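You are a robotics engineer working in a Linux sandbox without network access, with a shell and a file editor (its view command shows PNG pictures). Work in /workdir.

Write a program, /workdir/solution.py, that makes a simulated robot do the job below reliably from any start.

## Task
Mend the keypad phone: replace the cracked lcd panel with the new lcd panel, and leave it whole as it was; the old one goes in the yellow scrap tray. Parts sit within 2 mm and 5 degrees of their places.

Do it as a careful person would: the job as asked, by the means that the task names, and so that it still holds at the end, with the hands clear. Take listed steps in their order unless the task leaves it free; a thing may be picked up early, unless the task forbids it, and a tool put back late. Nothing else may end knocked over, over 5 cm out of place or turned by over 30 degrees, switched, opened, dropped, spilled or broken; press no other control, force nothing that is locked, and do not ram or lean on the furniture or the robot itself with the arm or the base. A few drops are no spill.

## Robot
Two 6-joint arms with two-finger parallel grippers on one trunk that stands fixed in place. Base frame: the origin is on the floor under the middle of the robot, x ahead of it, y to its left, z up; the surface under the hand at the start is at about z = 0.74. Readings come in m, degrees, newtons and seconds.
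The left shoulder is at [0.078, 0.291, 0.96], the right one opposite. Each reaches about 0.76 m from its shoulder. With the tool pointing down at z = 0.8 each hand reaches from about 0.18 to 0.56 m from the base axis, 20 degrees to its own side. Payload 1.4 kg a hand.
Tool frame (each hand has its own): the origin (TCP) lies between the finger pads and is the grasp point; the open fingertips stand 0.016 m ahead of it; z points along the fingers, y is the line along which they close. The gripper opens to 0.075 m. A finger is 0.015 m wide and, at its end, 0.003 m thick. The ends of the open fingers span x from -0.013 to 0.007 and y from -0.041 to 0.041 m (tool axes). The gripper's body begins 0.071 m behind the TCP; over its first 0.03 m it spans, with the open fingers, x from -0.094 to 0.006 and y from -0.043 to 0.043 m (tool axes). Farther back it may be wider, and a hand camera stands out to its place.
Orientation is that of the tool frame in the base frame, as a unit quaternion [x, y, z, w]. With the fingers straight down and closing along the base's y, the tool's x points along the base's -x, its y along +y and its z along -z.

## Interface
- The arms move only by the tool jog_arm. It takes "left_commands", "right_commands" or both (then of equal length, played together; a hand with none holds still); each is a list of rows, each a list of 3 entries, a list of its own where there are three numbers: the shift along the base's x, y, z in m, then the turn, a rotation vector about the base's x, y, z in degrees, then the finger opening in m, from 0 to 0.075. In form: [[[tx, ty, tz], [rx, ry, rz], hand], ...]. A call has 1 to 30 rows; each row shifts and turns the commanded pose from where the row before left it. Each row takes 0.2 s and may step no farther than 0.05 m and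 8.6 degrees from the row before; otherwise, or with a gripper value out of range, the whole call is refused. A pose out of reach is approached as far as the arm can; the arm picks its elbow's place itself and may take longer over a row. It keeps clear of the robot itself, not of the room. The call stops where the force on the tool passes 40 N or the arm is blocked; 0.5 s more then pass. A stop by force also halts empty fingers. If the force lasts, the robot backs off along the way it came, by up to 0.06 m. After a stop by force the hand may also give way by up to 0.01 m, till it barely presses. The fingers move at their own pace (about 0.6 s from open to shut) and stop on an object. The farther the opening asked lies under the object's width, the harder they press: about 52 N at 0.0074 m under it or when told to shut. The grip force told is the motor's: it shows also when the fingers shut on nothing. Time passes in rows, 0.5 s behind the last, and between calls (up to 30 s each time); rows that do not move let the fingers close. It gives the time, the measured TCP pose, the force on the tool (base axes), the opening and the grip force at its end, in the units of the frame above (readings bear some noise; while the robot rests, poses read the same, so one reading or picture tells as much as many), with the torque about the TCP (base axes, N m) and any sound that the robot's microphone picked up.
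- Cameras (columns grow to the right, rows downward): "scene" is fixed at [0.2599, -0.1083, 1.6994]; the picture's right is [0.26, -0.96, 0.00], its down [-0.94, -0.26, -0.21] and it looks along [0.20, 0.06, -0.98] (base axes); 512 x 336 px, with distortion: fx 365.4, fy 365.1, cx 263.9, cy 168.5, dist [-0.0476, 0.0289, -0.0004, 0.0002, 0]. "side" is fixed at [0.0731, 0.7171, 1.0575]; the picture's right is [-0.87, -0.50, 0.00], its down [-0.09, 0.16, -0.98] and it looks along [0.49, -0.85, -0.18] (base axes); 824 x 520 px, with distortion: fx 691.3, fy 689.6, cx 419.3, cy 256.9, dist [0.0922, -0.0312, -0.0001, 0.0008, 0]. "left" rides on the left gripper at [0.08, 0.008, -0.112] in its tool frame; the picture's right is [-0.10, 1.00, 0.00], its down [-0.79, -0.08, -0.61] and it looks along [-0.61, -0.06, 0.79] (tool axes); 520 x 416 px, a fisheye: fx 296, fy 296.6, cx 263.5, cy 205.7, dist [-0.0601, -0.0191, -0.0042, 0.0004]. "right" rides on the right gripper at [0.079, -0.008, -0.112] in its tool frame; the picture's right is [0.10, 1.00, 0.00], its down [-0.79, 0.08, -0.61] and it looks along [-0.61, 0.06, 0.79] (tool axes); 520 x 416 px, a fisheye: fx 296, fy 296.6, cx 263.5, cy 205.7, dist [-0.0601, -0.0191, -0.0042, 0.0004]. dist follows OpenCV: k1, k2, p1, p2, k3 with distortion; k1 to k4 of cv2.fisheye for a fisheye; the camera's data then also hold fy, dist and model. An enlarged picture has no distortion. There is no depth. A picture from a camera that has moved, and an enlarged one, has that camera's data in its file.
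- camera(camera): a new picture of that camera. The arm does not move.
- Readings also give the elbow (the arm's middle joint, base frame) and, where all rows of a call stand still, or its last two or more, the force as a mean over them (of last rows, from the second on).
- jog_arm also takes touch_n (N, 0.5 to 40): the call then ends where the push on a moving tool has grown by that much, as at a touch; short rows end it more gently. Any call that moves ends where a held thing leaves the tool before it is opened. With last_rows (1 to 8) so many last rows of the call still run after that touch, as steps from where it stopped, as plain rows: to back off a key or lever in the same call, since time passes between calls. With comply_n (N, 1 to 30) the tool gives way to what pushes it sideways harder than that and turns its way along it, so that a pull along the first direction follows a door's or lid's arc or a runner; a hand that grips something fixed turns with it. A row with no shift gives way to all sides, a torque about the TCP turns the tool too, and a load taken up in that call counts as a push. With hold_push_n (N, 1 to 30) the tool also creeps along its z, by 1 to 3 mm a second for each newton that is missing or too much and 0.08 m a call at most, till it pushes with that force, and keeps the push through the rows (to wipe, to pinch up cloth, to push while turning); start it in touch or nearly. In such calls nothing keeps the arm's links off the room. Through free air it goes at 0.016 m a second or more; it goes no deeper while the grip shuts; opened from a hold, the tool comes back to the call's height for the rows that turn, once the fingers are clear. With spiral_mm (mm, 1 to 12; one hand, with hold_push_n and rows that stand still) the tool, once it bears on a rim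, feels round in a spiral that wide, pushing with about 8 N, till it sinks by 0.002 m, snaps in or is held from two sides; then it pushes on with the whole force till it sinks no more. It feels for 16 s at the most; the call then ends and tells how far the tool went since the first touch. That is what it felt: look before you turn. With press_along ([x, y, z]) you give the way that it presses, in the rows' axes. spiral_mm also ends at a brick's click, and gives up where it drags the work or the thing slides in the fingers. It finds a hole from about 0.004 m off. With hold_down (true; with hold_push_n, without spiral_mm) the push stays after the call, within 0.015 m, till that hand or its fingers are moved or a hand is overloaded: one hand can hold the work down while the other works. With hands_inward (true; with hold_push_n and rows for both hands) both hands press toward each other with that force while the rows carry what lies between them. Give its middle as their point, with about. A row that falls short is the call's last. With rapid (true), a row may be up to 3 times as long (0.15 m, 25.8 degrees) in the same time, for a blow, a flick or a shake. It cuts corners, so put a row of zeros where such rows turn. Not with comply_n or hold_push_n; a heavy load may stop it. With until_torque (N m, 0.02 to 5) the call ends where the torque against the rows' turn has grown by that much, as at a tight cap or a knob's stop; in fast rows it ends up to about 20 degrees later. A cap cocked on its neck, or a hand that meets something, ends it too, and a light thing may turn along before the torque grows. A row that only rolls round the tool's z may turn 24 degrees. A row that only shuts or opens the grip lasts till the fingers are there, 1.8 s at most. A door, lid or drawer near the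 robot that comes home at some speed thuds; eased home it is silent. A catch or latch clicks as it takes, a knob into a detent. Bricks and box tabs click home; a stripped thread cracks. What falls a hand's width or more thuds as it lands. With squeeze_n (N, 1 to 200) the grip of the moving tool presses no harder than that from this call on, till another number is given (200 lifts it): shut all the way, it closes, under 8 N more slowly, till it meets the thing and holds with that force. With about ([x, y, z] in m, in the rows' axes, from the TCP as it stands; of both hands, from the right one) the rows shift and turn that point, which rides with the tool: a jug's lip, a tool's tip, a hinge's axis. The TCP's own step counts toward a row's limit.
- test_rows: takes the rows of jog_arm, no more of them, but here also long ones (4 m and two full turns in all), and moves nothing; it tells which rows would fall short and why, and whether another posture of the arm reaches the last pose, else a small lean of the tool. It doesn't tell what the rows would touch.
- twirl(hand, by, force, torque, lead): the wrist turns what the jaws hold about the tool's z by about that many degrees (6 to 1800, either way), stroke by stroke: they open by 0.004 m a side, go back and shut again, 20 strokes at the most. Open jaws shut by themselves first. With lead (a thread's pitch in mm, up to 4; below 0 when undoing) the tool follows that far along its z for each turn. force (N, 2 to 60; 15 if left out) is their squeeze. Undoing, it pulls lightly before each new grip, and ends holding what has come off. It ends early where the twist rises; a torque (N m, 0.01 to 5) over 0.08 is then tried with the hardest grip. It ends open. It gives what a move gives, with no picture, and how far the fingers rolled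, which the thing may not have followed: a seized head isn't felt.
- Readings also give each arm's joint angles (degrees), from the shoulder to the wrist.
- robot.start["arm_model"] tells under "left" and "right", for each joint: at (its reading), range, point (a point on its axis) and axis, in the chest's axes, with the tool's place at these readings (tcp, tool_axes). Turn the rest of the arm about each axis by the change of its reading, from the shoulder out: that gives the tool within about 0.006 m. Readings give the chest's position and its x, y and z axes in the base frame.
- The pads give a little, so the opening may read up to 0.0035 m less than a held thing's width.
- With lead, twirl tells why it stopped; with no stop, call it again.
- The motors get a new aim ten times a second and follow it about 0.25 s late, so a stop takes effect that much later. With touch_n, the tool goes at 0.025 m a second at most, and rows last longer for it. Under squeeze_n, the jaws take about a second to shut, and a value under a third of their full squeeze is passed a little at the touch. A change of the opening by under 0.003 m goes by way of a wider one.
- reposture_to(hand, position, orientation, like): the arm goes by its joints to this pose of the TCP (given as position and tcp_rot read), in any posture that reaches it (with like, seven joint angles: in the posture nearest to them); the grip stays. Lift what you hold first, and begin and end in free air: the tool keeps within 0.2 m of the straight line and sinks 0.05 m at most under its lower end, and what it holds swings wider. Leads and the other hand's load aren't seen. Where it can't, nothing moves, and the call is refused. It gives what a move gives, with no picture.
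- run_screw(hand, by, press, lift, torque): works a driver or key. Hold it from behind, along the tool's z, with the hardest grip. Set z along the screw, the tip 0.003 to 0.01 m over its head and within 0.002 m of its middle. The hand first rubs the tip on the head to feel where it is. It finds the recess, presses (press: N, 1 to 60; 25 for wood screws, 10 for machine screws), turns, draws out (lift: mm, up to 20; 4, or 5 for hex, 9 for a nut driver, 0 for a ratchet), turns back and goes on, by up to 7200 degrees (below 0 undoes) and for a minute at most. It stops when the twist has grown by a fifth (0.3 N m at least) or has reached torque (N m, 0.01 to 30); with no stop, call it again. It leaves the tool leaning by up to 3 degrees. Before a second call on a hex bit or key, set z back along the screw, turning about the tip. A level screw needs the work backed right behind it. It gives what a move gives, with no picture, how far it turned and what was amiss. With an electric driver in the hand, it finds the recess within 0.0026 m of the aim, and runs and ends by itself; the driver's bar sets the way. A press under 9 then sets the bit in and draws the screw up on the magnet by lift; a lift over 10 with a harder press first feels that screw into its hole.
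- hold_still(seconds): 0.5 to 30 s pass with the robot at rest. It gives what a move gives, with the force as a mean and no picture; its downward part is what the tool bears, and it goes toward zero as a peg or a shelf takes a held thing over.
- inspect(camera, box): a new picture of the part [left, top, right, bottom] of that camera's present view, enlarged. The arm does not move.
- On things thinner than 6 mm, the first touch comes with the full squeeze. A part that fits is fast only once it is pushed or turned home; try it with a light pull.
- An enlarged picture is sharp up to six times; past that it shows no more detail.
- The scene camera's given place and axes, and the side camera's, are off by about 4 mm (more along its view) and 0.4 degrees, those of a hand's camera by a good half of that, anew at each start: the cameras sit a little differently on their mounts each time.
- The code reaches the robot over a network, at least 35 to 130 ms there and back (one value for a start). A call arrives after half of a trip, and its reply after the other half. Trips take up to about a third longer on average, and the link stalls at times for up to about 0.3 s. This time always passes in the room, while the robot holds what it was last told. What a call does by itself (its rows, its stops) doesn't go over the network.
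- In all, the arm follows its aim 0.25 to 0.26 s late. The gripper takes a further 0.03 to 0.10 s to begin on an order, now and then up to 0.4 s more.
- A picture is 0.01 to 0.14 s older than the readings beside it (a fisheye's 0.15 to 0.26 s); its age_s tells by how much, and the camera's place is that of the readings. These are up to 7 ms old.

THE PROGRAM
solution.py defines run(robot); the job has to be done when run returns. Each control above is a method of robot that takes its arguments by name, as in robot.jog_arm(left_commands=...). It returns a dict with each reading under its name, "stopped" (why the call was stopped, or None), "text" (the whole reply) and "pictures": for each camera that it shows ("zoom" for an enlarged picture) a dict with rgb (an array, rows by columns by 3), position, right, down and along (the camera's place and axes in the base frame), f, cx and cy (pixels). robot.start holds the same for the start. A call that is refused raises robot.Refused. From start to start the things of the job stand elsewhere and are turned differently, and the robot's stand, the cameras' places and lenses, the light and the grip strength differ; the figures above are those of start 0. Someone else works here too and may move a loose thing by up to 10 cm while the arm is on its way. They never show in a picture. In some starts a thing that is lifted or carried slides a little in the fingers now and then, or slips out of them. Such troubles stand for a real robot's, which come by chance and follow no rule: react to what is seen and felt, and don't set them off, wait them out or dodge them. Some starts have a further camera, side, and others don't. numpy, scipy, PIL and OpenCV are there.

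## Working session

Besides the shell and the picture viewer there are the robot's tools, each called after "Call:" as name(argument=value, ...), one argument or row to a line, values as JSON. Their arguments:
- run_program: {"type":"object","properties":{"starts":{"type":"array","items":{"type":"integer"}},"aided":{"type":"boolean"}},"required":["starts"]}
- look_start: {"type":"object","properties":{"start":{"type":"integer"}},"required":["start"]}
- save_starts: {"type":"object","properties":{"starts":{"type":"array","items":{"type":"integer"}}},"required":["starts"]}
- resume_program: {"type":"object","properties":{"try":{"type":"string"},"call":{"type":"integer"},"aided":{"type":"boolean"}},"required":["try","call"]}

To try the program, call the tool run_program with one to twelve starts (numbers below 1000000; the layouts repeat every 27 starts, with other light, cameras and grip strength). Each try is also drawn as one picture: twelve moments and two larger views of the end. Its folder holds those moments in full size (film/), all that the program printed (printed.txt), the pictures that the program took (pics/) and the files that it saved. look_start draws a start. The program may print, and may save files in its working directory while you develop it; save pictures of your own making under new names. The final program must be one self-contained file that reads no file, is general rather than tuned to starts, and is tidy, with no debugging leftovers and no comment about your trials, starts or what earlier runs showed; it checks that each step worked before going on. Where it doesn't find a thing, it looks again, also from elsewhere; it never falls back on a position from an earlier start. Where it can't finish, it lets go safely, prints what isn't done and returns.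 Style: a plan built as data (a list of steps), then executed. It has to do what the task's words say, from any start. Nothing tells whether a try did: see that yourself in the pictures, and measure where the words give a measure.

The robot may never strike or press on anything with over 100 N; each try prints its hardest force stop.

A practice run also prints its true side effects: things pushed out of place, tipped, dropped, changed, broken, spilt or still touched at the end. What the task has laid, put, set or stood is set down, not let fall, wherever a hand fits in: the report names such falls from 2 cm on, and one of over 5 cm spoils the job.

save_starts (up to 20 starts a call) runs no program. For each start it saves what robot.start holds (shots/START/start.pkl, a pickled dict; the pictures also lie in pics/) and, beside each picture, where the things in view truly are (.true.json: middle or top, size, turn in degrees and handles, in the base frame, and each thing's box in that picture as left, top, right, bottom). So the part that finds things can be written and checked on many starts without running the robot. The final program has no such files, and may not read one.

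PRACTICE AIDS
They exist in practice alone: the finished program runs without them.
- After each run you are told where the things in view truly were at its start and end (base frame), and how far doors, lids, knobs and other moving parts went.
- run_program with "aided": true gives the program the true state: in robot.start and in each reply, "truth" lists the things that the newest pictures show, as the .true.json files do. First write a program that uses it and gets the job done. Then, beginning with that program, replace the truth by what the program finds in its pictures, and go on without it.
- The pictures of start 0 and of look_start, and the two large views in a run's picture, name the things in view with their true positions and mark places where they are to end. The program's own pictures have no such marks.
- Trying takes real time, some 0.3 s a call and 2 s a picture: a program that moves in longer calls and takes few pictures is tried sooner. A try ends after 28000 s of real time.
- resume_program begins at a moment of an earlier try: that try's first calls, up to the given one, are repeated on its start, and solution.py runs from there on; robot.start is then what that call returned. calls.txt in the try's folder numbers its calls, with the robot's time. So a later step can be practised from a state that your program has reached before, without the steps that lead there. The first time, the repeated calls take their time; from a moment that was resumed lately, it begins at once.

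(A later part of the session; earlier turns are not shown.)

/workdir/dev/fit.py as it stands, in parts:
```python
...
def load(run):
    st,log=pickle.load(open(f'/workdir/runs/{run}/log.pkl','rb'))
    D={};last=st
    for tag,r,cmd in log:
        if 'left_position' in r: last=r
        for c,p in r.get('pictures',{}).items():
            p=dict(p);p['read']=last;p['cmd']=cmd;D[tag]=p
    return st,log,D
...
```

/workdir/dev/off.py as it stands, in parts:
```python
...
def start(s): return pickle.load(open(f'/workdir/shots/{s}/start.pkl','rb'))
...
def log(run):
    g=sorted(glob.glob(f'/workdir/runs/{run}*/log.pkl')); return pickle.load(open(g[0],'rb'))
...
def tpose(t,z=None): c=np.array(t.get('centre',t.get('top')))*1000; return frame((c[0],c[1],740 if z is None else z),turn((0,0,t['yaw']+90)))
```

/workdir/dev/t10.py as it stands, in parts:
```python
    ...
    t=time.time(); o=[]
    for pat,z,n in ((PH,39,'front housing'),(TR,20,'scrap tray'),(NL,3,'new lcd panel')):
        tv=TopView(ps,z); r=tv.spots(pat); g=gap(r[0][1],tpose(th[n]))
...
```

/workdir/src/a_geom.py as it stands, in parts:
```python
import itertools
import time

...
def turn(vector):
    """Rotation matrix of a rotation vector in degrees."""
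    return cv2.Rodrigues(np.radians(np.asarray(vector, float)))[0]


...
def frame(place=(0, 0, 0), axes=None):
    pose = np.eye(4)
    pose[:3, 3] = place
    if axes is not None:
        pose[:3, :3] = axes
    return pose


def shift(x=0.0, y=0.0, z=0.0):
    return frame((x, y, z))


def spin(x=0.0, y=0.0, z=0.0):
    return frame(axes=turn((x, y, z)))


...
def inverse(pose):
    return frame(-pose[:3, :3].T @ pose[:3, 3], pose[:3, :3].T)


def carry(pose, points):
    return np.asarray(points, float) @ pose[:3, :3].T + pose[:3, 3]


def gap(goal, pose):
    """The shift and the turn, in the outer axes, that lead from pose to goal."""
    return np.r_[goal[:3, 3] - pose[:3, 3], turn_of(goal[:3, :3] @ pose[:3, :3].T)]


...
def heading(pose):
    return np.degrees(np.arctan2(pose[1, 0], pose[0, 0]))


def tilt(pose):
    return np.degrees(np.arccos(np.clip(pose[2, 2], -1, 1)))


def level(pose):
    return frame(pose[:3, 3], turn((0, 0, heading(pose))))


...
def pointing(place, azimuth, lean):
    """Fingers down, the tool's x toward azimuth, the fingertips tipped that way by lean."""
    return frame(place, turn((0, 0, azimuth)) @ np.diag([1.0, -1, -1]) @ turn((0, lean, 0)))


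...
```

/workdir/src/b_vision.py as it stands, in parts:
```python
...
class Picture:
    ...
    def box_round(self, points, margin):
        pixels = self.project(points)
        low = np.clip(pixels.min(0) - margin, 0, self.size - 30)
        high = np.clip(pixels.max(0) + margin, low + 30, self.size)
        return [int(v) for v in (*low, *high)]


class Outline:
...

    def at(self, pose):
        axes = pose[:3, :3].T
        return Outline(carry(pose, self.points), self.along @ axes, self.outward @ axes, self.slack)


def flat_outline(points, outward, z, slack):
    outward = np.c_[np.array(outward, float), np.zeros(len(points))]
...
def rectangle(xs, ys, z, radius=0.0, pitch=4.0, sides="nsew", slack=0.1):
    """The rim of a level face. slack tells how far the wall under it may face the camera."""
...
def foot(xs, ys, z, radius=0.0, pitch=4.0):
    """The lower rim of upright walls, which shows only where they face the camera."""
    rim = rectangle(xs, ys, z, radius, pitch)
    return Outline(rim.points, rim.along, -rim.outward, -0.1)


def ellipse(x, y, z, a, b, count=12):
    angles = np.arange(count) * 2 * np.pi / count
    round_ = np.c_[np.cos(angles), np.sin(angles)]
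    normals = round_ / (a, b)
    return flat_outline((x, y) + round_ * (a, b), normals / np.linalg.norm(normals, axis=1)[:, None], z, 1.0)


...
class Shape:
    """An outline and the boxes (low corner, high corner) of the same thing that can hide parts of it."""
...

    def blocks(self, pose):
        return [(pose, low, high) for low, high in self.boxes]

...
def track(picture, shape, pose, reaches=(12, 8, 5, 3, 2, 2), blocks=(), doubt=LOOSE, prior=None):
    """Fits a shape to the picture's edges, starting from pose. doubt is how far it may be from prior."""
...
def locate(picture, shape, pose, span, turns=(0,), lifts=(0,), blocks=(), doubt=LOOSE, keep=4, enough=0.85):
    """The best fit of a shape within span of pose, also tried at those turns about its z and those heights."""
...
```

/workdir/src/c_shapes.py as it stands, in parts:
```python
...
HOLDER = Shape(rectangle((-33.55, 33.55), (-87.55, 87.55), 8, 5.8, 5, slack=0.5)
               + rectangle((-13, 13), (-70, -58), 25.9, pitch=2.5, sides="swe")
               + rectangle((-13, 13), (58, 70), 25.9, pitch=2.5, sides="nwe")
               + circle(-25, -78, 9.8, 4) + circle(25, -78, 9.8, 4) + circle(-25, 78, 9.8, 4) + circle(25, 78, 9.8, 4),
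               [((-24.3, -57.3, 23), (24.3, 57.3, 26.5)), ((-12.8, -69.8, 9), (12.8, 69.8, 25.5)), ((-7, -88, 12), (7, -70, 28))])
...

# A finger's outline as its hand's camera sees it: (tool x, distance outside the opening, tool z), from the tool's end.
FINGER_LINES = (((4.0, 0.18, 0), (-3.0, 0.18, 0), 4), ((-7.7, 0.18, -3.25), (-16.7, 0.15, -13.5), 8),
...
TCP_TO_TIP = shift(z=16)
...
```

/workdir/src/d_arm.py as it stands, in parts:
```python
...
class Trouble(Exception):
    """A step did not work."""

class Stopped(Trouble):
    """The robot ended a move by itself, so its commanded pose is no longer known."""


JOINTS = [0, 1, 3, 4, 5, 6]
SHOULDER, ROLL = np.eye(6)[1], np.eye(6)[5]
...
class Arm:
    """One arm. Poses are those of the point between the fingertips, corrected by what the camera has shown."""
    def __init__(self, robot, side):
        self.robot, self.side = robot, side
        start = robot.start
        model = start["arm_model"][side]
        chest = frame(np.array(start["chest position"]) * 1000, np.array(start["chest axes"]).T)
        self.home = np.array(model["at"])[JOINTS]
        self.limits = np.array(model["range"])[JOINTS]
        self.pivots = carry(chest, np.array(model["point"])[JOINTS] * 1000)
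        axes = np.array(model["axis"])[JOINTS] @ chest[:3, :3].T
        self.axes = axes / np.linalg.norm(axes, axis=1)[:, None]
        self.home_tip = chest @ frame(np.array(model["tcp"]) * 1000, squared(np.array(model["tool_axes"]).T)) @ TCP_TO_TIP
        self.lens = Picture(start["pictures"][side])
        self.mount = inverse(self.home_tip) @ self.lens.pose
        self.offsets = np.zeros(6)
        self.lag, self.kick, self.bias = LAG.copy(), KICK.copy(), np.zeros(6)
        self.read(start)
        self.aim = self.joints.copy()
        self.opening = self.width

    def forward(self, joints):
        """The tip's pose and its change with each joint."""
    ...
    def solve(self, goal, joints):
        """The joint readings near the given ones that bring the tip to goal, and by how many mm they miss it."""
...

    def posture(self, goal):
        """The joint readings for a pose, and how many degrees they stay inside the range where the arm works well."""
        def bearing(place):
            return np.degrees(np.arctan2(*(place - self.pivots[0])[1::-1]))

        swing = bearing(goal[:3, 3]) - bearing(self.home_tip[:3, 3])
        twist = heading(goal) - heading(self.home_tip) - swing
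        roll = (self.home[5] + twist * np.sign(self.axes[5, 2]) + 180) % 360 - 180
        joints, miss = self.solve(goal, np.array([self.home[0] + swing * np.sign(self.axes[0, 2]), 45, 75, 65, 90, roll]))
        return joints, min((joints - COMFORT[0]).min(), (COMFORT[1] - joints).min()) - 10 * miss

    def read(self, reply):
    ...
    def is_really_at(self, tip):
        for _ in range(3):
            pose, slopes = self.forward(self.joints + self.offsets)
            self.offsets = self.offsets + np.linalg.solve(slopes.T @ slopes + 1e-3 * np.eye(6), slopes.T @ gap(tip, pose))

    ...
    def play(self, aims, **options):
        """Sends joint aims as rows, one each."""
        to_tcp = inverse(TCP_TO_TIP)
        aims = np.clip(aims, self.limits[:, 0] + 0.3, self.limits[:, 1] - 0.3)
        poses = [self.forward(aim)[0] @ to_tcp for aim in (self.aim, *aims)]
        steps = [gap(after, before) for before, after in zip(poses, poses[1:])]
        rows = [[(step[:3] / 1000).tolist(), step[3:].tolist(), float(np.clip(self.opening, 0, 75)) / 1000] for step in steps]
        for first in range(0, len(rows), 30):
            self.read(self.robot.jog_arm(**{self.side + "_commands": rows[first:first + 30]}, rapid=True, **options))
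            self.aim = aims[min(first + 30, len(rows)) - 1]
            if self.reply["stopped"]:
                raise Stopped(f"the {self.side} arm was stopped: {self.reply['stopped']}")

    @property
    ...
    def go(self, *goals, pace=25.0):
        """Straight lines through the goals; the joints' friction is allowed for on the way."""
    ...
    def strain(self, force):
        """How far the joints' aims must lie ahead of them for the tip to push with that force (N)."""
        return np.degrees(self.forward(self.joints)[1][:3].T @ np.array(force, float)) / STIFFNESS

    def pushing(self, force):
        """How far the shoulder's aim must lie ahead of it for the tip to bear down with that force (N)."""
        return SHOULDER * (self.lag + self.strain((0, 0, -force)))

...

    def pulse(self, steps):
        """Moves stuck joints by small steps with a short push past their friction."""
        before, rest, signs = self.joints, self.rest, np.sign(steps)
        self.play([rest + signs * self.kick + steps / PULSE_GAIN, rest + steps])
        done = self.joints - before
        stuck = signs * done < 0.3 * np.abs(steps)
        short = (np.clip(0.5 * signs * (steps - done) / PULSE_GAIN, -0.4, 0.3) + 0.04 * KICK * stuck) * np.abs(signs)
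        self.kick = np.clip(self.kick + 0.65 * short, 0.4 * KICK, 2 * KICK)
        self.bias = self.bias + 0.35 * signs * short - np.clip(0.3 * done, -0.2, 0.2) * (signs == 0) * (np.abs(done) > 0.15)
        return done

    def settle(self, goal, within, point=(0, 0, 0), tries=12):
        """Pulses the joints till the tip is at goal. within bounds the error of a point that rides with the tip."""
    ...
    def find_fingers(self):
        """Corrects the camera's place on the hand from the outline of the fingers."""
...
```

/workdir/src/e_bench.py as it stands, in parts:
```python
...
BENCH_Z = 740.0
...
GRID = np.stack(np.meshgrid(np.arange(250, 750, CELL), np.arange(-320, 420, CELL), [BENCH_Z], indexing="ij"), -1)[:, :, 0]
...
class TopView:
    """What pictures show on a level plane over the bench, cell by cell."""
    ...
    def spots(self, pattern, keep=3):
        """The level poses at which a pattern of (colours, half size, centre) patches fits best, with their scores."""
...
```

```bash
cd /workdir && python3 - <<'E'
s=open('src/c_shapes.py').read()
a=s.index('STACK = '); b=s.index('# A finger')
s=s[:a]+'''OPEN_FRONT = Shape(rectangle((-17.97, 17.97), (4.16, 46.16), 27.95, slack=0.2) + rectangle((-24, 24), (-57, 57), 26.4, 7.3, slack=0.05))

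# A loose thing's frame lies in the middle of its underside.
BACK_SHAPE = Shape(rectangle((-24, 24), (-57, 57), 12.56, 7.3) + foot((-24, 24), (-57, 57), 0, 7.3), [((-23.5, -56.5, 0.3), (23.5, 56.5, 12.3))])
BOARD_SHAPE = Shape(rectangle((-21.2, 21.2), (-54.4, 54.4), 1, 4.5, slack=0.3)
                    + rectangle((-14.05, 11.9), (-4.7, 10.15), 2, pitch=2.5, slack=0.3)
                    + rectangle((-17.05, 16.8), (14.3, 44.1), 2, pitch=3, slack=0.3) + ellipse(0, -38, 5.2, 8.05, 5.55, 20),
                    [((-21.2, -54.4, -0.2), (21.2, 54.4, 0.8))])
PANEL_SHAPE = Shape(rectangle((-17.52, 17.52), (-23, 23), 3.1, pitch=2.5) + foot((-17.5, 17.5), (-23, 23), 0, pitch=2)
                    + rectangle((-10.05, 10.05), (11, 23), 3.1, pitch=2, sides="we", slack=1),
                    [((-17.5, -23, 0), (17.5, 23, 3))])

'''+s[b:]
open('src/c_shapes.py','w').write(s.rstrip()+'\n\n\n')
s=open('src/e_bench.py').read()
open('src/e_bench.py','w').write(s.strip()+'\n\n\n')
s=open('src/d_arm.py').read()
a=s.index('    def pushing('); b=s.index('    def pulse(')
s=s[:a]+'''    def lowering(self, joints):
        """The shoulder's turn that lowers the tip by a millimetre."""
        return SHOULDER / -self.forward(joints)[1][2, 1]

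    def over(self, goal, height):
        """The pose from which the shoulder alone lowers the tip by height onto goal."""
        joints = self.solve(goal, self.joints)[0]
        return self.forward(joints - height * self.lowering(joints) + self.offsets)[0]

    def land(self, drop, force=3.0):
        """Lowers the hand by the shoulder alone till it bears on something about drop mm below."""
        rest, per_mm, top = self.rest, self.lowering(self.joints), self.tip[2, 3]
        push = SHOULDER * self.strain((0, 0, -force))
        begin = SHOULDER * self.lag
        for depth in (drop, drop + 4, drop + 8):
            end = SHOULDER * self.lag + push + depth * per_mm
            self.play([*(rest + np.linspace(begin, end, int((end - begin)[1] / 0.35) + 2)), rest + end])
            trace("   land", drop, depth, "sank", top - self.tip[2, 3], "ahead", self.aim - self.rest, "lag", self.lag[1], "push", push[1], "F", self.force)
            if (self.aim - self.rest - self.lag - push / 2)[1] > 0:
                return
            begin = end
        raise Trouble(f"the {self.side} hand found nothing to bear on")

    def bear(self, pushes):
        """With the hand in touch, plays rows of (force along x, y, z in N, roll in degrees)."""
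        rest = self.rest + SHOULDER * self.lag
        self.play([rest + self.strain(push[:3]) + ROLL * push[3] for push in pushes])

    def regain(self):
        """After a stop, makes the commanded pose known again."""
        tcp = self.forward(self.joints)[0] @ inverse(TCP_TO_TIP)
        self.aim = self.joints.copy()
        try:
            self.read(self.robot.reposture_to(hand=self.side, position=(tcp[:3, 3] / 1000).tolist(),
                                              orientation=Rotation.from_matrix(tcp[:3, :3]).as_quat().tolist()))
        except self.robot.Refused as refusal:
            print(refusal)

'''+s[b:]
s=s.replace('''            if self.reply["stopped"]:
                raise Stopped(f"the {self.side} arm was stopped: {self.reply['stopped']}")
''','''            if stopped := self.reply["stopped"]:
                self.regain()
                raise Trouble(f"the {self.side} arm was stopped: {stopped}")
''')
s=s.replace('''class Stopped(Trouble):
    """The robot ended a move by itself, so its commanded pose is no longer known."""


''','')
s=s.replace('''        self.home_tip = chest''','''        self.shoulder = self.pivots[0]
        self.home_tip = chest''')
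s=s.replace('''        def bearing(place):
            return np.degrees(np.arctan2(*(place - self.pivots[0])[1::-1]))

        swing = bearing(goal[:3, 3]) - bearing(self.home_tip[:3, 3])
''','''        swing = self.bearing(goal[:3, 3]) - self.bearing(self.home_tip[:3, 3])
''')
s=s.replace('''    def posture(self''','''    def bearing(self, place):
        return np.degrees(np.arctan2(place[1] - self.shoulder[1], place[0] - self.shoulder[0]))

    def posture(self''')
open('src/d_arm.py','w').write(s.rstrip()+'\n\n\n')
E
cat > src/f_parts.py <<'E'
# ---------------------------------------------------------------- the things of the job

@dataclass(eq=False)
class Thing:
    name: str
    size: tuple
    pattern: list  # (colours, half size, centre) patches as seen from above; the earlier ones cover the later
    shape: Shape = None

    def corners(self, pose):
        return carry(pose, corners((-self.size[0] / 2, -self.size[1] / 2, 0), np.multiply(self.size, (0.5, 0.5, 1))))


@dataclass
class Hold:
    """How the fingers come to a part."""
    height: float  # of the fingertips over the part's underside
    spare: float  # opening beyond the part's width
    lands: bool  # whether the fingertips are set on what lies beside the part


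@dataclass(eq=False)
class Part(Thing):
    seat: np.ndarray = None  # its place in the holder's frame
    squeeze: float = 25.0
    in_phone: Hold = None
    loose: Hold = None
    grips: tuple = ()  # (azimuth, lean) of the hand in the part's frame that suit the phone, the best first
    loose_grips: tuple = ()  # further ones for moves that keep away from the phone
    lead: np.ndarray = None  # where, from its seat, it first touches the phone on its way in
    pushes: tuple = ()  # (force along the holder's x, y, z in N, roll in degrees) that bring it home from there


def wiggle(down, side, roll, count=8):
    angles = np.arange(count) * 2 * np.pi / count
    return tuple((side * np.cos(angle), side * np.sin(angle), -down, roll * np.sin(2 * angle)) for angle in angles)


MIDDLE = (0, 0)
PHONE = Thing("phone", (68, 176, 39), [("dark pale", (3, 3), (0, -19)), ("red", (24, 57), MIDDLE),
                                      ("pale dark bench", (34, 88), MIDDLE), ("bench", (60, 110), MIDDLE)], HOLDER)
TRAY = Thing("scrap tray", (90, 110, 20), [("yellow orange pale", (30, 30), MIDDLE), ("yellow", (45, 55), MIDDLE), ("bench dark", (53, 63), MIDDLE)])
TRAY_FLOOR = 4.0
BACK = Part("back", (48, 114, 12.5), [("dark pale", (3, 3), (0, -19)), ("red", (24, 57), MIDDLE), ("bench dark", (40, 73), MIDDLE)], BACK_SHAPE,
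            seat=shift(z=27), in_phone=Hold(3, 27, False), loose=Hold(3, 27, False), grips=((90, 0), (270, 0), (270, 12)),
            lead=shift(z=2.5), pushes=wiggle(4, 2.5, 1) + ((0, 0, -10, 0), (0, 0, -16, 0), (0, 0, -22, 0), (0, 0, -22, 0)))
BOARD = Part("board", (42.4, 108.8, 3), [("pale dark red orange", (16, 14), (0, 29)), ("pale dark red orange", (11, 9), (0, -38)),
                                         ("green", (21, 54), MIDDLE), ("bench dark pale", (28, 61), MIDDLE)], BOARD_SHAPE,
             seat=shift(z=29), squeeze=15, in_phone=Hold(-1.1, 16, False), loose=Hold(0, 10, True), grips=((90, 0), (270, 0), (270, 12)),
             lead=shift(z=2.5), pushes=wiggle(2, 2.5, 1) + ((0, 0, -3, 0),))
FLEX = ("orange red", (9, 5), (0, 17))
NEW_PANEL = Part("new panel", (35, 46, 3.1), [("green", (3.5, 3.5), (0, -10.5)), FLEX, ("pale", (17.5, 23), MIDDLE), ("bench dark yellow", (23, 28), MIDDLE)],
                 PANEL_SHAPE, seat=shift(0, -23.88, 25.45), in_phone=Hold(1.05, 9, True), loose=Hold(0, 14, True),
                 grips=((270, 5), (270, 9), (270, 13)),
                 loose_grips=tuple((azimuth, lean) for lean in (0, -15, -30) for azimuth in (270, 90, 180, 0)),
                 lead=shift(1.7, 1.7, 2.0) @ spin(2.3, -2.2, 0),
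                 pushes=tuple((-side, -side, -down, roll) for side, down, roll in (
                     (1, 1, 0), (1.5, 1, 0), (2, 1, 0), (2.5, 1, 0), (2.5, 1, 0), (2.5, 2.5, 0), (2.5, 3.5, 0.8), (2.5, 3.5, 1.5), (2.5, 3.5, 0),
                     (2.5, 4.5, -0.8), (2.5, 4.5, -1.5), (2.5, 4.5, 0), (2.5, 5.5, 0.8), (2.5, 5.5, 1.5), (2.5, 5.5, 0), (2.5, 6, -1.5), (2.5, 6, 0))))
OLD_PANEL = replace(NEW_PANEL, name="cracked panel",
                    pattern=[FLEX, ("pale orange", (4, 4), (0, -10.5)), ("pale orange dark", (17.5, 23), MIDDLE), ("bench dark yellow", (23, 28), MIDDLE)])


E
sed -i 's/^import time$/import time\nfrom dataclasses import dataclass, replace/' src/a_geom.py
cat > src/g_job.py <<'E'
# ---------------------------------------------------------------- the job

FREE_Z = BENCH_Z + 105
CARRY_Z = BENCH_Z + 50
HELD_DOUBT = (0.5, 1, 0.3, 3, 1, 1)


def grip_pose(grip, height=0.0):
    """The tip's pose in a part's frame, with the fingers' lowest corner at that height."""
    return pointing((0, 0, height + 5.5 * abs(np.sin(np.radians(grip[1])))), *grip)


def raised(pose, z):
    return shift(z=max(0, z - pose[2, 3])) @ pose


def apart(first, second):
    return np.linalg.norm((first - second)[:2, 3])


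class Job:
    def __init__(self, robot):
        self.robot = robot
        self.arms = [Arm(robot, side) for side in ("left", "right")]
        self.scene = Picture(robot.start["pictures"]["scene"])
        self.poses, self.room, self.parked = {}, None, set()
        self.load = None  # (arm, part, the part's pose in the tip's frame)

    # ------------------------------------------------------------ moving about

    def travel(self, arm, goal):
        for other in self.arms:
            if other is not arm:
                self.park(other)
        self.parked.discard(arm.side)
        z = CARRY_Z if self.load else FREE_Z
        arm.go(raised(arm.tip, z), raised(goal, z), goal, pace=20 if self.load else 35)

    def park(self, arm):
        """Takes the hand out of the scene camera's view of the bench."""
        if arm.side not in self.parked:
            side = np.sign(arm.shoulder[1])
            arm.go(raised(arm.tip, FREE_Z), pointing(arm.shoulder * (1, 1, 0) + (135, 160 * side, BENCH_Z + 200), 180 + 45 * side, 0), pace=40)
            self.parked.add(arm.side)

    def look_out(self, arm, place):
        """Brings the hand to where its camera has a clear view of that place."""
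        toward = arm.bearing(place) + 180
        self.travel(arm, pointing((*place[:2], BENCH_Z + 130) + turn((0, 0, toward)) @ (80, 0, 0), toward, -20))

    # ------------------------------------------------------------ looking

    def scene_zoom(self, points, margin=0):
        return Picture(self.robot.inspect(camera="scene", box=self.scene.box_round(points, margin))["pictures"]["zoom"])

    def outlooks(self):
        """Views of the bench, first the scene camera's and then the hands': (pictures, what hides, how to enlarge)."""
        for arm in self.arms:
            self.park(arm)
        yield [self.scene_zoom(corners((280, y, BENCH_Z), (720, y + 340, BENCH_Z))) for y in (-260, 80)], (), self.scene_zoom
        for arm, (ahead, inward) in itertools.product(self.arms, ((480, 200), (330, 280), (330, 50), (520, 0))):
            self.look_out(arm, arm.shoulder + (ahead, -inward * np.sign(arm.shoulder[1]), 0))
            yield [arm.look()], arm.blocks(), arm.look

    def search(self, *things):
        """Finds things anywhere on the bench."""
        things = [thing for thing in things if thing not in self.poses]
        for pictures, blocks, enlarge in self.outlooks() if things else ():
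            if self.room is None or not blocks:
                self.room = TopView(pictures, 0, blocks).room()
            for thing in things:
                for score, pose in TopView(pictures, thing.size[2], blocks).spots(thing.pattern):
                    trace("search", thing.name, score, pose[:3, 3], heading(pose))
                    if thing is PHONE and score > 0.7:
                        fit = locate(enlarge(thing.corners(pose), 6), HOLDER + BACK.shape.at(BACK.seat), pose, 10, (0, -4, 4),
                                     blocks=blocks, doubt=(30, 30, 0.1, 0.05, 0.05, 15))
                        trace("  holder", fit.share, fit.pose[:3, 3], heading(fit.pose))
                        score, pose = fit.share + 0.2, level(fit.pose)
                    if score > 0.7:
                        self.poses[thing] = pose
                        break
            things = [thing for thing in things if thing not in self.poses]
            if not things:
                return
        if things:
            raise Trouble("did not find the " + ", the ".join(thing.name for thing in things))

    def seat_of(self, part):
        return self.poses[PHONE] @ part.seat

    def at_phone(self, part):
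        return part in self.poses and apart(self.poses[part], self.seat_of(part)) < 15

    def look_at_phone(self, arm, span, blocks=()):
        """A picture of the phone, by which the arm's readings are corrected."""
        holder = self.poses[PHONE]
        picture = arm.look(PHONE.corners(holder), 1.3 * span)
        shape = HOLDER if self.at_phone(BACK) or self.at_phone(BOARD) else HOLDER + OPEN_FRONT
        blocks = [*blocks, *arm.blocks(), *(block for part in (BACK, BOARD) if self.at_phone(part) for block in part.shape.blocks(self.poses[part]))]
        fit = locate(picture, shape, holder, span, blocks=blocks, enough=0.75)
        if fit.share < 0.7:
            fit = locate(picture, shape, holder, 45, (0, -5, 5), (0, -12, 12), blocks, keep=10, enough=0.75)
        tip = arm.tip
        snap("phone", picture, tip=tip, width=arm.width, fit=fit.pose)
        if fit.share < 0.55:
            raise Trouble(f"the {arm.side} hand's camera does not make out the holder")
        arm.is_really_at(holder @ inverse(fit.pose) @ tip)
        trace("  sync", arm.side, fit.share, fit.count, gap(arm.tip, tip))
        picture.pose = arm.tip @ arm.mount
        return picture

    def see(self, arm, part, span=6):
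        """Measures a part that lies about where it is thought to be."""
        pose = self.poses[part]
        if self.at_phone(part):
            picture = self.look_at_phone(arm, span, part.shape.blocks(pose))
            fit = locate(picture, part.shape, pose, 4, blocks=arm.blocks(), doubt=(3, 3, 1, 2, 2, 3))
        else:
            picture = arm.look(part.corners(pose), 2 * span)
            fit = locate(picture, part.shape, pose, span, (0, -7, 7) if span > 8 else (0,), (0, 8) if span > 8 else (0,), arm.blocks(),
                         (30, 30, 8, 5, 5, 15), keep=6)
        snap("see", picture, tip=arm.tip, width=arm.width, fit=fit.pose, part=part.name, guess=pose)
        trace("  see", part.name, fit.share, fit.count, "moved", gap(fit.pose, pose), "at", fit.pose[:3, 3], "tilt", tilt(fit.pose), "seat", gap(fit.pose, self.seat_of(part)) if self.at_phone(part) else "")
        if fit.share < 0.55:
            del self.poses[part]
            raise Trouble(f"the {part.name} is not where it was")
        self.poses[part] = fit.pose

    def see_load(self, with_phone):
        """Measures how the part sits in the fingers, and returns its pose."""
        arm, part, held = self.load
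        if with_phone:
            picture = self.look_at_phone(arm, 6, part.shape.blocks(arm.tip @ held))
        else:
            picture = arm.look(part.corners(arm.tip @ held))
        fit = track(picture, part.shape, arm.tip @ held, (8, 5, 3, 2, 2), arm.blocks(), HELD_DOUBT)
        if fit.share < 0.7:
            fit = max(fit, locate(picture, part.shape, arm.tip @ held, 12, blocks=arm.blocks(), doubt=(1, 10, 3, 15, 3, 2)), key=lambda each: each.share)
        snap("load", picture, tip=arm.tip, width=arm.width, fit=fit.pose, part=part.name, guess=arm.tip @ held)
        trace("  load", part.name, fit.share, fit.count, "w", arm.width, "moved", gap(fit.pose, arm.tip @ held), "seat", gap(fit.pose, self.seat_of(part)) if with_phone else "")
        if fit.share < 0.5:
            raise Trouble(f"the {part.name} does not sit right in the fingers")
        self.load = arm, part, inverse(arm.tip) @ fit.pose
        return fit.pose

    def see_tray(self, arm):
        blocks = arm.blocks() + (self.load[1].shape.blocks(arm.tip @ self.load[2]) if self.load else [])
        picture = arm.look()
        score, pose = TopView([picture], TRAY.size[2], blocks).spots(TRAY.pattern)[0]
        snap("tray", picture, tip=arm.tip, width=arm.width)
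        trace("  tray", score, gap(pose, self.poses[TRAY]))
        if score < 0.62:
            del self.poses[TRAY]
            raise Trouble("the scrap tray is not where it was")
        self.poses[TRAY] = pose

    # ------------------------------------------------------------ choosing hand, grip and place

    def free_spot(self, part, wish):
        """The place nearest to wish where the bench has room for the part and the fingers."""
        room = self.room
        for thing, pose in self.poses.items():
            if thing not in (part, PHONE):
                room = np.minimum(room, np.linalg.norm((GRID - pose[:3, 3])[..., :2], axis=2) - np.hypot(*thing.size[:2]) / 2)
        lack = np.maximum(np.hypot(*part.size[:2]) / 2 + 22 - room, 0)
        return GRID.reshape(-1, 3)[(np.linalg.norm((GRID - wish)[..., :2], axis=2) + 30 * lack).argmin()]

    @staticmethod
    def facing(arm, place, grip):
        """The level pose at place in which that grip leaves the wrist unrolled."""
        return frame(place, turn((0, 0, arm.bearing(place) + 180 - grip[0])))

    def aside(self, part, arm, grip):
        return self.facing(arm, self.free_spot(part, arm.shoulder + (310, -40 * np.sign(arm.shoulder[1]), 0)), grip)

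    def in_tray(self, arm, grip):
        tray = self.poses[TRAY]
        toward = carry(inverse(tray), arm.shoulder) * (1, 1, 0)
        return self.facing(arm, carry(tray, toward / np.linalg.norm(toward) * (8, 16, 0) + (0, 0, TRAY_FLOOR)), grip)

    def best_way(self, part, pose, grips, goal_of):
        """(merit, arm, grip) for a move of the part from pose; the merit is below zero where it strains the arm."""
        ways = []
        for arm, (rank, grip) in itertools.product(self.arms, enumerate(grips)):
            margin = arm.posture(pose @ grip_pose(grip))[1]
            if margin > -12:
                margin = min(margin, arm.posture(goal_of(arm, grip) @ grip_pose(grip))[1])
            ways.append((min(margin, 1.5) - 0.1 * rank, arm, grip))
        return max(ways, key=lambda way: way[0])

    def fetch(self, part, goal_of, for_phone=False):
        """Takes the part with a hand and a grip that reach goal_of(arm, grip), if need be by way of a place between the arms."""
        self.search(part)
        grips = part.grips if for_phone else part.loose_grips + part.grips
        first_grips = part.grips if self.at_phone(part) else part.loose_grips + part.grips
        merit, arm, grip = self.best_way(part, self.poses[part], [grip for grip in grips if grip in first_grips], goal_of)
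        trace("direct", merit, arm.side, grip)
        if merit < -1.5:
            place = self.free_spot(part, (self.arms[0].shoulder + self.arms[1].shoulder) / 2 + (290, 0, 0))
            relays = []
            for azimuth in (180, 210, 150, 240, 120):
                stop = frame(place, turn((0, 0, azimuth - part.grips[0][0])))
                first = self.best_way(part, self.poses[part], first_grips, lambda *_: stop)
                second = self.best_way(part, stop, grips, goal_of)
                relays.append((min(first[0], second[0]), stop, first, second))
                if relays[-1][0] > 0:
                    break
            relay_merit, stop, first, second = max(relays, key=lambda relay: relay[0])
            trace("relay", relay_merit, stop[:3, 3], heading(stop), first[1].side, first[2], second[1].side, second[2])
            if relay_merit > merit + 1:
                self.pick(part, *first[1:])
                self.set_down(stop)
                merit, arm, grip = second
        if merit < -12:
            raise Trouble(f"no hand can take the {part.name} where it has to go")
        self.pick(part, arm, grip)
        return arm, grip

    # ------------------------------------------------------------ handling

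    def pick(self, part, arm, grip):
        trace("PICK", part.name, arm.side, grip, "n", self.robot.n)
        hold = part.in_phone if self.at_phone(part) else part.loose
        width = part.size[1 if grip[0] % 180 == 0 else 0]
        in_part = grip_pose(grip, hold.height)
        arm.opening = width + hold.spare
        self.travel(arm, shift(z=40) @ self.poses[part] @ in_part)
        self.see(arm, part, 16)
        arm.go(shift(z=17) @ self.poses[part] @ in_part, pace=10)
        within = np.array((1.2, 1.2, 0.9, 0.7, 0.7, 1.2))
        for look in range(4):
            goal = arm.over(self.poses[part] @ in_part, 5 if hold.lands or not look else 0)
            if look and (np.abs(gap(goal, arm.tip)) < 1.3 * within).all():
                break
            arm.settle(goal, within if look else 2 * within)
            trace("  lined", gap(goal, arm.tip), "n", self.robot.n)
            self.see(arm, part)
        if hold.lands:
            arm.land(5, 5)
        arm.grip(0, squeeze_n=part.squeeze)
        trace("  grip", arm.width, "n", self.robot.n, gap(self.poses[part] @ in_part, arm.tip))
        if not -3 < arm.width - width < 1.5:
            raise Trouble(f"the fingers missed the {part.name}")
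        pose = self.poses.pop(part)
        held = inverse(arm.tip) @ pose
        self.load = arm, part, shift(held[0, 3], 0, 0) @ inverse(in_part) @ shift(*-inverse(in_part)[:3, 3] * 0)
        self.load = arm, part, shift(held[0, 3] - inverse(in_part)[0, 3]) @ inverse(in_part)
        arm.go(shift(z=20) @ arm.tip, pace=4)
        self.see_load(False)

    def let_go(self, spare):
        arm, part, held = self.load
        self.poses[part], self.load = arm.tip @ held, None
        arm.grip(arm.width + spare, 2)
        arm.go(shift(z=30) @ arm.tip, pace=6)

    def set_down(self, pose):
        arm, part, held = self.load
        trace("SET DOWN", part.name, pose[:3, 3], "n", self.robot.n)
        goal = pose @ inverse(held)
        self.travel(arm, arm.over(goal, 20))
        arm.settle(arm.over(goal, 8), (4, 4, 2.5, 1.5, 1.5, 4))
        arm.land(arm.tip[2, 3] - goal[2, 3])
        self.let_go(14)
        self.poses[part] = level(self.poses[part])
        self.poses[part][2, 3] = pose[2, 3]
        self.see(arm, part, 12)

    def home(self, part, pose):
        """Whether a part at that pose is down in its seat."""
        errors = part.corners(inverse(self.poses[PHONE]) @ pose) - part.corners(part.seat)
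        trace("  home?", errors[::2].ravel())
        return np.abs(errors[:, :2]).max() < 1.3 and errors[:, 2].max() < 1.3

    def bring_home(self):
        """One try at putting the held part into its seat."""
        arm, part, _ = self.load
        holder = self.poses[PHONE]
        touch = self.seat_of(part) @ part.lead
        within = np.array((0.6, 0.6, 1.0, 0.6, 0.6, 0.4))
        for look in range(6):
            pose, held = self.see_load(True), self.load[2]
            goal = arm.over(touch @ inverse(held), 3)
            if (np.abs(gap(goal @ held, pose)) < 1.3 * within).all():
                break
            arm.settle(goal, within, held[:3, 3], tries=7)
            trace("  lined", gap(goal @ held, arm.tip @ held), "n", self.robot.n)
        arm.land(3, 2)
        self.see_load(True)
        arm.bear([(*holder[:3, :3] @ push[:3], push[3]) for push in part.pushes])
        return self.home(part, self.see_load(True))

    def recover(self):
        """Frees the hands: what is still held is set down on the bench."""
        if self.load:
            arm, part, held = self.load
            arm.grip(0)
            if arm.width > part.size[0] - 5:
                arm.go(shift(z=15) @ arm.tip, pace=4)
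                self.set_down(self.aside(part, arm, (heading(inverse(held)), 0)))
            self.load = None
        for arm in self.arms:
            if arm.side not in self.parked:
                arm.grip(min(max(arm.width + 8, 40), 75))
                arm.go(raised(arm.tip, CARRY_Z), pace=8)

    # ------------------------------------------------------------ the plan's steps

    def prepare(self):
        for arm in self.arms:
            self.park(arm)
            if not arm.find_fingers():
                raise Trouble(f"the {arm.side} hand's camera does not make out the fingers")
        self.search(PHONE, TRAY, NEW_PANEL)
        for part in (BACK, BOARD, OLD_PANEL):
            self.poses[part] = self.seat_of(part)
        for arm in self.arms[::-1]:
            self.look_out(arm, self.poses[PHONE][:3, 3])
            self.look_at_phone(arm, 30)

    def set_aside(self, part):
        self.search(part)
        if self.at_phone(part):
            arm, grip = self.fetch(part, lambda arm, grip: self.aside(part, arm, grip))
            self.set_down(self.aside(part, arm, grip))

    def scrap(self, part):
        self.search(TRAY)
        arm, grip = self.fetch(part, self.in_tray)
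        for _ in range(3):
            before = self.poses[TRAY]
            self.travel(arm, raised(self.in_tray(arm, grip) @ inverse(self.load[2]), CARRY_Z))
            self.see_tray(arm)
            if apart(before, self.poses[TRAY]) < 20:
                break
        self.set_down(self.in_tray(arm, grip))
        self.see_tray(arm)
        if (np.abs(carry(inverse(self.poses[TRAY]), self.poses[part][:3, 3])) > (28, 38, 14)).any():
            raise Trouble(f"the {part.name} does not lie in the tray")

    def fit(self, part):
        seat = self.seat_of(part)
        arm, _ = self.fetch(part, lambda *_: seat, for_phone=True)
        trace("FIT", part.name, "n", self.robot.n)
        self.travel(arm, shift(z=20) @ seat @ inverse(self.load[2]))
        for _ in range(4):
            if self.bring_home():
                break
            arm.go(shift(z=10) @ arm.tip, pace=3)
        else:
            raise Trouble(f"the {part.name} does not go into its seat")
        arm.bear([(0, 0, -1, 0)])
        self.let_go(5 if part is NEW_PANEL else 14)
        self.see(arm, part)
        if not self.home(part, self.poses[part]):
            raise Trouble(f"the {part.name} is not down in its seat")

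    def finish(self):
        for arm in self.arms:
            self.park(arm)


PLAN = (("find the phone, the scrap tray and the new panel", Job.prepare),
        ("take off the back", Job.set_aside, BACK),
        ("take out the board", Job.set_aside, BOARD),
        ("put the cracked panel in the scrap tray", Job.scrap, OLD_PANEL),
        ("fit the new panel", Job.fit, NEW_PANEL),
        ("put the board back", Job.fit, BOARD),
        ("put the back on", Job.fit, BACK),
        ("draw the hands clear", Job.finish))
TRIES = 5


def carry_out(job, title, action, *things):
    for _ in range(TRIES):
        try:
            action(job, *things)
            return True
        except (Trouble, job.robot.Refused) as trouble:
            print(f"{title}: {trouble}")
            trace("TROUBLE", title, trouble, "n", job.robot.n)
        for _ in range(2):
            try:
                job.recover()
                break
            except (Trouble, job.robot.Refused) as trouble:
                print(f"freeing the hands: {trouble}")
                trace("TROUBLE in recover", trouble, "n", job.robot.n)
    return False


E
python3 - <<'E'
s=open('/workdir/src/b_vision.py').read()
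s=s.replace('''    def blocks(self, pose):
        return [(pose, low''','''    def at(self, pose):
        """The shape after a shift."""
        return Shape(self.outline.at(pose), [carry(pose, box) for box in self.boxes])

    def blocks(self, pose):
        return [(pose, low''')
open('/workdir/src/b_vision.py','w').write(s.rstrip()+'\n\n\n')
s=open('/workdir/src/g_job.py').read()
s=s.replace('''        self.load = arm, part, shift(held[0, 3], 0, 0) @ inverse(in_part) @ shift(*-inverse(in_part)[:3, 3] * 0)
''','')
open('/workdir/src/g_job.py','w').write(s)
s=open('/workdir/src/a_geom.py').read()
open('/workdir/src/a_geom.py','w').write(s.rstrip()+'\n\n\n')
E
cat > dev/devtools.py <<'E'
import pickle as _pk, os as _os
np.set_printoptions(precision=2,suppress=True,linewidth=250,floatmode='fixed')
_TF=[]; _REC=[]
def trace(*a):
    if not _TF: _TF.append(open('trace.txt','w'))
    print(*[round(float(x),2) if isinstance(x,(float,np.floating)) else x for x in a],flush=True,file=_TF[0])
_TG=[]
def trace2(*a):
    if not _TG: _TG.append(open('trace2.txt','w'))
    print(_REC[0].n if _REC else '',*a,flush=True,file=_TG[0])
THINGS={t.name:t for t in (PHONE,TRAY,BACK,BOARD,NEW_PANEL,OLD_PANEL)}
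def arm_state(a): return {k:v for k,v in vars(a).items() if k not in('robot','lens','reply')}
def job_state(j):
    d={k:v for k,v in vars(j).items() if k not in('robot','arms','scene','poses','load','room')}
    return dict(arms=[arm_state(a) for a in j.arms],poses={t.name:p for t,p in j.poses.items()},load=j.load and (j.load[0].side,j.load[1].name,j.load[2]),more=d)
class Recorder:
    def __init__(s,robot): s.r=robot; s.start=robot.start; s.Refused=robot.Refused; s.log=[]; s.n=0; s.job=None; s.states={}; _REC.append(s)
    def keep(s):
        if s.job: s.states[s.n]=_pk.dumps(job_state(s.job))
    def __getattr__(s,name):
        def f(**kw):
            s.keep()
            r=getattr(s.r,name)(**kw); s.n+=1
            s.log.append((name,kw,{k:v for k,v in r.items() if k!='pictures'}))
            if r.get('stopped') or r.get('sound') or 'sound' in r['text']: trace('  [call %d]'%s.n,r.get('stopped'),[l for l in r['text'].split('\n') if 'sound' in l])
            return r
        return f
SNAPS={}
def snap(tag,picture,**more):
    k='%03d%s'%(_REC[0].n if _REC else 0,tag); SNAPS[k]=dict(vars(picture),**more); SNAPS[k]['rgb']=picture.rgb.astype(np.uint8)
def save_all(rec):
    rec.keep(); _pk.dump(dict(start=rec.start,log=rec.log,snaps=SNAPS,states=rec.states,room=rec.job.room if rec.job else None),open('log.pkl','wb'))
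def show(a,tag=''): trace(tag,'n',a.robot.n,'tip',a.tip[:3,3],'aim-q',a.aim-a.joints,'F',a.force,'w',a.width)
def resume(robot,run,call):
    d=_pk.load(open('/workdir/runs/%s/log.pkl'%run,'rb')); robot.start=d['start']; robot.n=call
    st=_pk.loads(d['states'][call]); j=robot.job=Job(robot); j.room=d['room']; j.__dict__.update(st['more'])
    for a,v in zip(j.arms,st['arms']): a.__dict__.update(v)
    j.poses={THINGS[k]:p for k,p in st['poses'].items()}
    if st['load']: j.load=(j.arms[st['load'][0]=='right'],THINGS[st['load'][1]],st['load'][2])
    return j
def steps(job,first=0,last=99):
    for step in PLAN[first:last]:
        trace('=====',step[0],'n',job.robot.n)
        if not carry_out(job,*step): print('not done:',step[0]); trace('GAVE UP'); return
    trace('===== end n',job.robot.n)
def fixed(job,cam,tag,lo,hi,M=None):
    P=Picture(job.robot.start['pictures'][cam]); p=Picture(job.robot.inspect(camera=cam,box=P.box_round(carry(job.poses[PHONE] if M is None else M,corners(lo,hi)),5))['pictures']['zoom']); snap(tag,p)
E
cat > dev/ehead.py <<'E'
def run(robot):
    rec=Recorder(robot)
    try: main(rec)
    finally: save_all(rec)
E
cat > dev/all.py <<'E'
def main(robot):
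    job=robot.job=Job(robot); steps(job)
E
./mk.sh dev/ehead.py dev/all.py
cat > dev/t11.py <<'E'
from off import *
class Fake:
    Refused=KeyError; n=0
    def __init__(s,st): s.start=st
for s in range(27):
    st=start(s); j=Job(Fake(st)); th=things(s)
    j.poses={PHONE:tpose(th['front housing']),TRAY:tpose(th['scrap tray']),NEW_PANEL:tpose(th['new lcd panel'])}
    for p in (BACK,BOARD,OLD_PANEL): j.poses[p]=j.seat_of(p)
    j.room=np.minimum(np.linalg.norm((GRID-j.poses[PHONE][:3,3])[...,:2],axis=2)-90,440-GRID[...,0])
    o=[]
    j.pick=lambda part,arm,grip:o.append((arm.side[0],grip,round(arm.posture(j.poses[part]@grip_pose(grip))[1],1)))
    def sd(p): j.poses[cur]=p; o.append(tuple(p[:2,3].round()))
    j.set_down=sd; t=time.time()
    for cur,g,fp in ((BACK,lambda a,g:j.aside(BACK,a,g),False),(OLD_PANEL,j.in_tray,False),(NEW_PANEL,lambda *_:j.seat_of(NEW_PANEL),True)):
        try: a,gr=j.fetch(cur,g,fp); o.append(round(a.posture(g(a,gr)@grip_pose(gr))[1],1))
        except Trouble as e: o.append(str(e))
        o.append('|')
    print(s,str(o).replace('np.float64','').replace("'",''),round(time.time()-t,1))
E
cd dev && python3 t11.py
```

```text
0 [(l, (270, 0), (6.7)), (34.2), |, (l, (270, 5), (5.7)), (20.7), |, (r, (180, -15), (12.6)), ((292.0), (-38.0)), (l, (270, 5), (38.6)), (5.7), |] 0.5
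1 [(l, (270, 0), (1.5)), (34.2), |, (l, (270, 9), (1.7)), ((350.0), (0.0)), (r, (270, -15), (49.0)), (3.0), |, (r, (270, 0), (30.1)), ((320.0), (-74.0)), (l, (270, 9), (14.8)), (1.7), |] 0.4
2 [(l, (90, 0), (14.1)), (34.1), |, (l, (270, 5), (11.3)), ((350.0), (0.0)), (r, (270, -30), (36.9)), (41.0), |, (r, (270, 0), (28.2)), ((320.0), (-74.0)), (l, (270, 5), (20.5)), (11.3), |] 0.4
3 [(l, (270, 0), (6.7)), (34.2), |, (l, (270, 5), (5.7)), ((350.0), (0.0)), no hand can take the cracked panel where it has to go, |, (r, (270, -15), (3.6)), ((276.0), (30.0)), (l, (270, 5), (41.3)), (5.7), |] 1.2
4 [(l, (270, 0), (6.7)), (34.1), |, (l, (270, 5), (5.7)), ((350.0), (0.0)), (r, (270, -30), (36.9)), (30.3), |, (r, (270, 0), (24.8)), ((320.0), (-74.0)), (l, (270, 5), (20.5)), (5.7), |] 0.4
5 [(l, (90, 0), (14.1)), (34.1), |, (l, (270, 5), (11.2)), ((350.0), (0.0)), (r, (270, -30), (36.9)), (44.2), |, (r, (270, 0), (27.0)), ((320.0), (-74.0)), (l, (270, 5), (20.6)), (11.2), |] 0.5
6 [(l, (90, 0), (14.1)), (34.1), |, (l, (270, 5), (11.3)), ((350.0), (0.0)), no hand can take the cracked panel where it has to go, |, (r, (270, -30), (1.0)), ((320.0), (74.0)), (l, (270, 5), (39.9)), (11.3), |] 1.2
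7 [(l, (270, 0), (1.5)), (34.1), |, (l, (270, 9), (1.6)), ((350.0), (0.0)), (r, (270, -15), (49.0)), (29.5), |, (r, (270, 0), (35.1)), ((380.0), (74.0)), (l, (270, 9), (25.0)), (1.6), |] 0.5
8 [(l, (270, 0), (1.5)), (34.1), |, (l, (270, 9), (1.6)), ((350.0), (0.0)), (r, (270, -30), (36.9)), (45.3), |, (r, (270, 0), (40.7)), ((320.0), (-74.0)), (l, (270, 9), (14.8)), (1.6), |] 0.4
9 [(l, (270, 0), (1.5)), (34.2), |, (l, (270, 9), (1.7)), (13.7), |, (l, (270, 9), (1.5)), (1.7), |] 0.1
10 [(l, (270, 0), (1.5)), (34.2), |, (l, (270, 9), (1.7)), ((338.0), (12.0)), (r, (270, -30), (36.1)), (44.3), |, (r, (270, 0), (33.4)), ((386.0), (-52.0)), (l, (270, 5), (7.2)), (0.6), |] 0.4
11 [(l, (270, 0), (1.5)), (34.1), |, (l, (270, 9), (1.6)), (2.9), |, (r, (180, -30), (44.3)), ((300.0), (-6.0)), (l, (270, 9), (14.4)), (1.6), |] 0.8
12 [(l, (90, 0), (14.1)), (34.1), |, (l, (270, 5), (11.4)), ((350.0), (0.0)), (r, (270, -30), (36.9)), (30.9), |, (l, (270, 13), (1.7)), (13.9), |] 0.3
13 [(l, (90, 0), (14.1)), (34.1), |, (l, (270, 5), (11.3)), ((350.0), (0.0)), (r, (270, -30), (36.9)), (9.6), |, (r, (270, -15), (16.5)), ((380.0), (74.0)), (l, (270, 5), (30.9)), (11.3), |] 0.5
14 [(l, (270, 0), (1.5)), (34.1), |, (l, (270, 9), (1.6)), ((350.0), (0.0)), (r, (270, -15), (49.0)), (16.8), |, (r, (270, 0), (30.8)), ((320.0), (-74.0)), (l, (270, 9), (14.8)), (1.6), |] 0.4
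15 [(l, (90, 0), (14.0)), (34.1), |, (l, (270, 5), (11.3)), ((350.0), (0.0)), no hand can take the cracked panel where it has to go, |, (l, (270, 5), (18.8)), (11.3), |] 1.0
16 [(l, (270, 0), (1.5)), (34.1), |, (l, (270, 9), (1.7)), ((350.0), (0.0)), (r, (270, -15), (49.0)), (21.6), |, (r, (270, 0), (38.2)), ((320.0), (-74.0)), (l, (270, 9), (14.9)), (1.7), |] 0.4
17 [(l, (270, 0), (1.5)), (34.1), |, (l, (270, 9), (1.6)), ((350.0), (0.0)), (r, (270, -30), (36.9)), (45.2), |, (r, (270, 0), (31.2)), ((380.0), (74.0)), (l, (270, 9), (25.0)), (1.6), |] 0.4
18 [(l, (270, 0), (1.5)), (34.1), |, (l, (270, 9), (1.7)), (14.1), |, (r, (180, -30), (38.8)), ((256.0), (-38.0)), (l, (270, 9), (5.8)), (1.7), |] 0.9
19 [(l, (270, 0), (1.5)), (34.1), |, (l, (270, 9), (1.6)), ((350.0), (0.0)), (r, (270, -15), (49.0)), (10.5), |, (l, (270, 13), (-1.3)), (2.4), |] 0.3
20 [(l, (270, 0), (1.5)), (34.2), |, (l, (270, 9), (1.7)), ((350.0), (0.0)), (r, (270, -15), (49.1)), (19.8), |, (r, (270, 0), (29.9)), ((276.0), (30.0)), (l, (270, 9), (37.1)), (1.7), |] 0.4
21 [(l, (270, 0), (6.7)), (34.1), |, (l, (270, 5), (5.7)), (25.1), |, (r, (270, -30), (12.6)), ((312.0), (-40.0)), (l, (270, 5), (28.1)), (5.7), |] 0.3
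22 [(l, (90, 0), (14.1)), (33.7), |, (l, (270, 5), (11.3)), (36.5), |, (r, (180, -15), (9.6)), ((350.0), (0.0)), (l, (270, 5), (35.2)), (11.3), |] 0.4
23 [(l, (90, 0), (14.1)), (34.2), |, (l, (270, 5), (11.5)), ((342.0), (-10.0)), (r, (270, -30), (34.6)), (46.0), |, (l, (270, 5), (14.3)), (11.5), |] 0.3
24 [(l, (270, 0), (1.5)), (34.1), |, (l, (270, 9), (1.6)), ((350.0), (0.0)), (r, (270, -30), (36.9)), (46.1), |, (l, (270, 9), (23.5)), (1.6), |] 0.3
25 [(l, (270, 0), (1.5)), (34.1), |, (l, (270, 9), (1.6)), ((350.0), (0.0)), (r, (270, -15), (49.1)), (18.4), |, (r, (270, 0), (31.7)), ((380.0), (74.0)), (l, (270, 9), (25.0)), (1.6), |] 0.4
26 [(l, (270, 0), (1.5)), (34.2), |, (l, (270, 9), (1.6)), ((350.0), (0.0)), (r, (270, -30), (36.9)), (33.8), |, (r, (270, 0), (19.3)), ((276.0), (30.0)), (l, (270, 9), (37.1)), (1.6), |] 0.5
```

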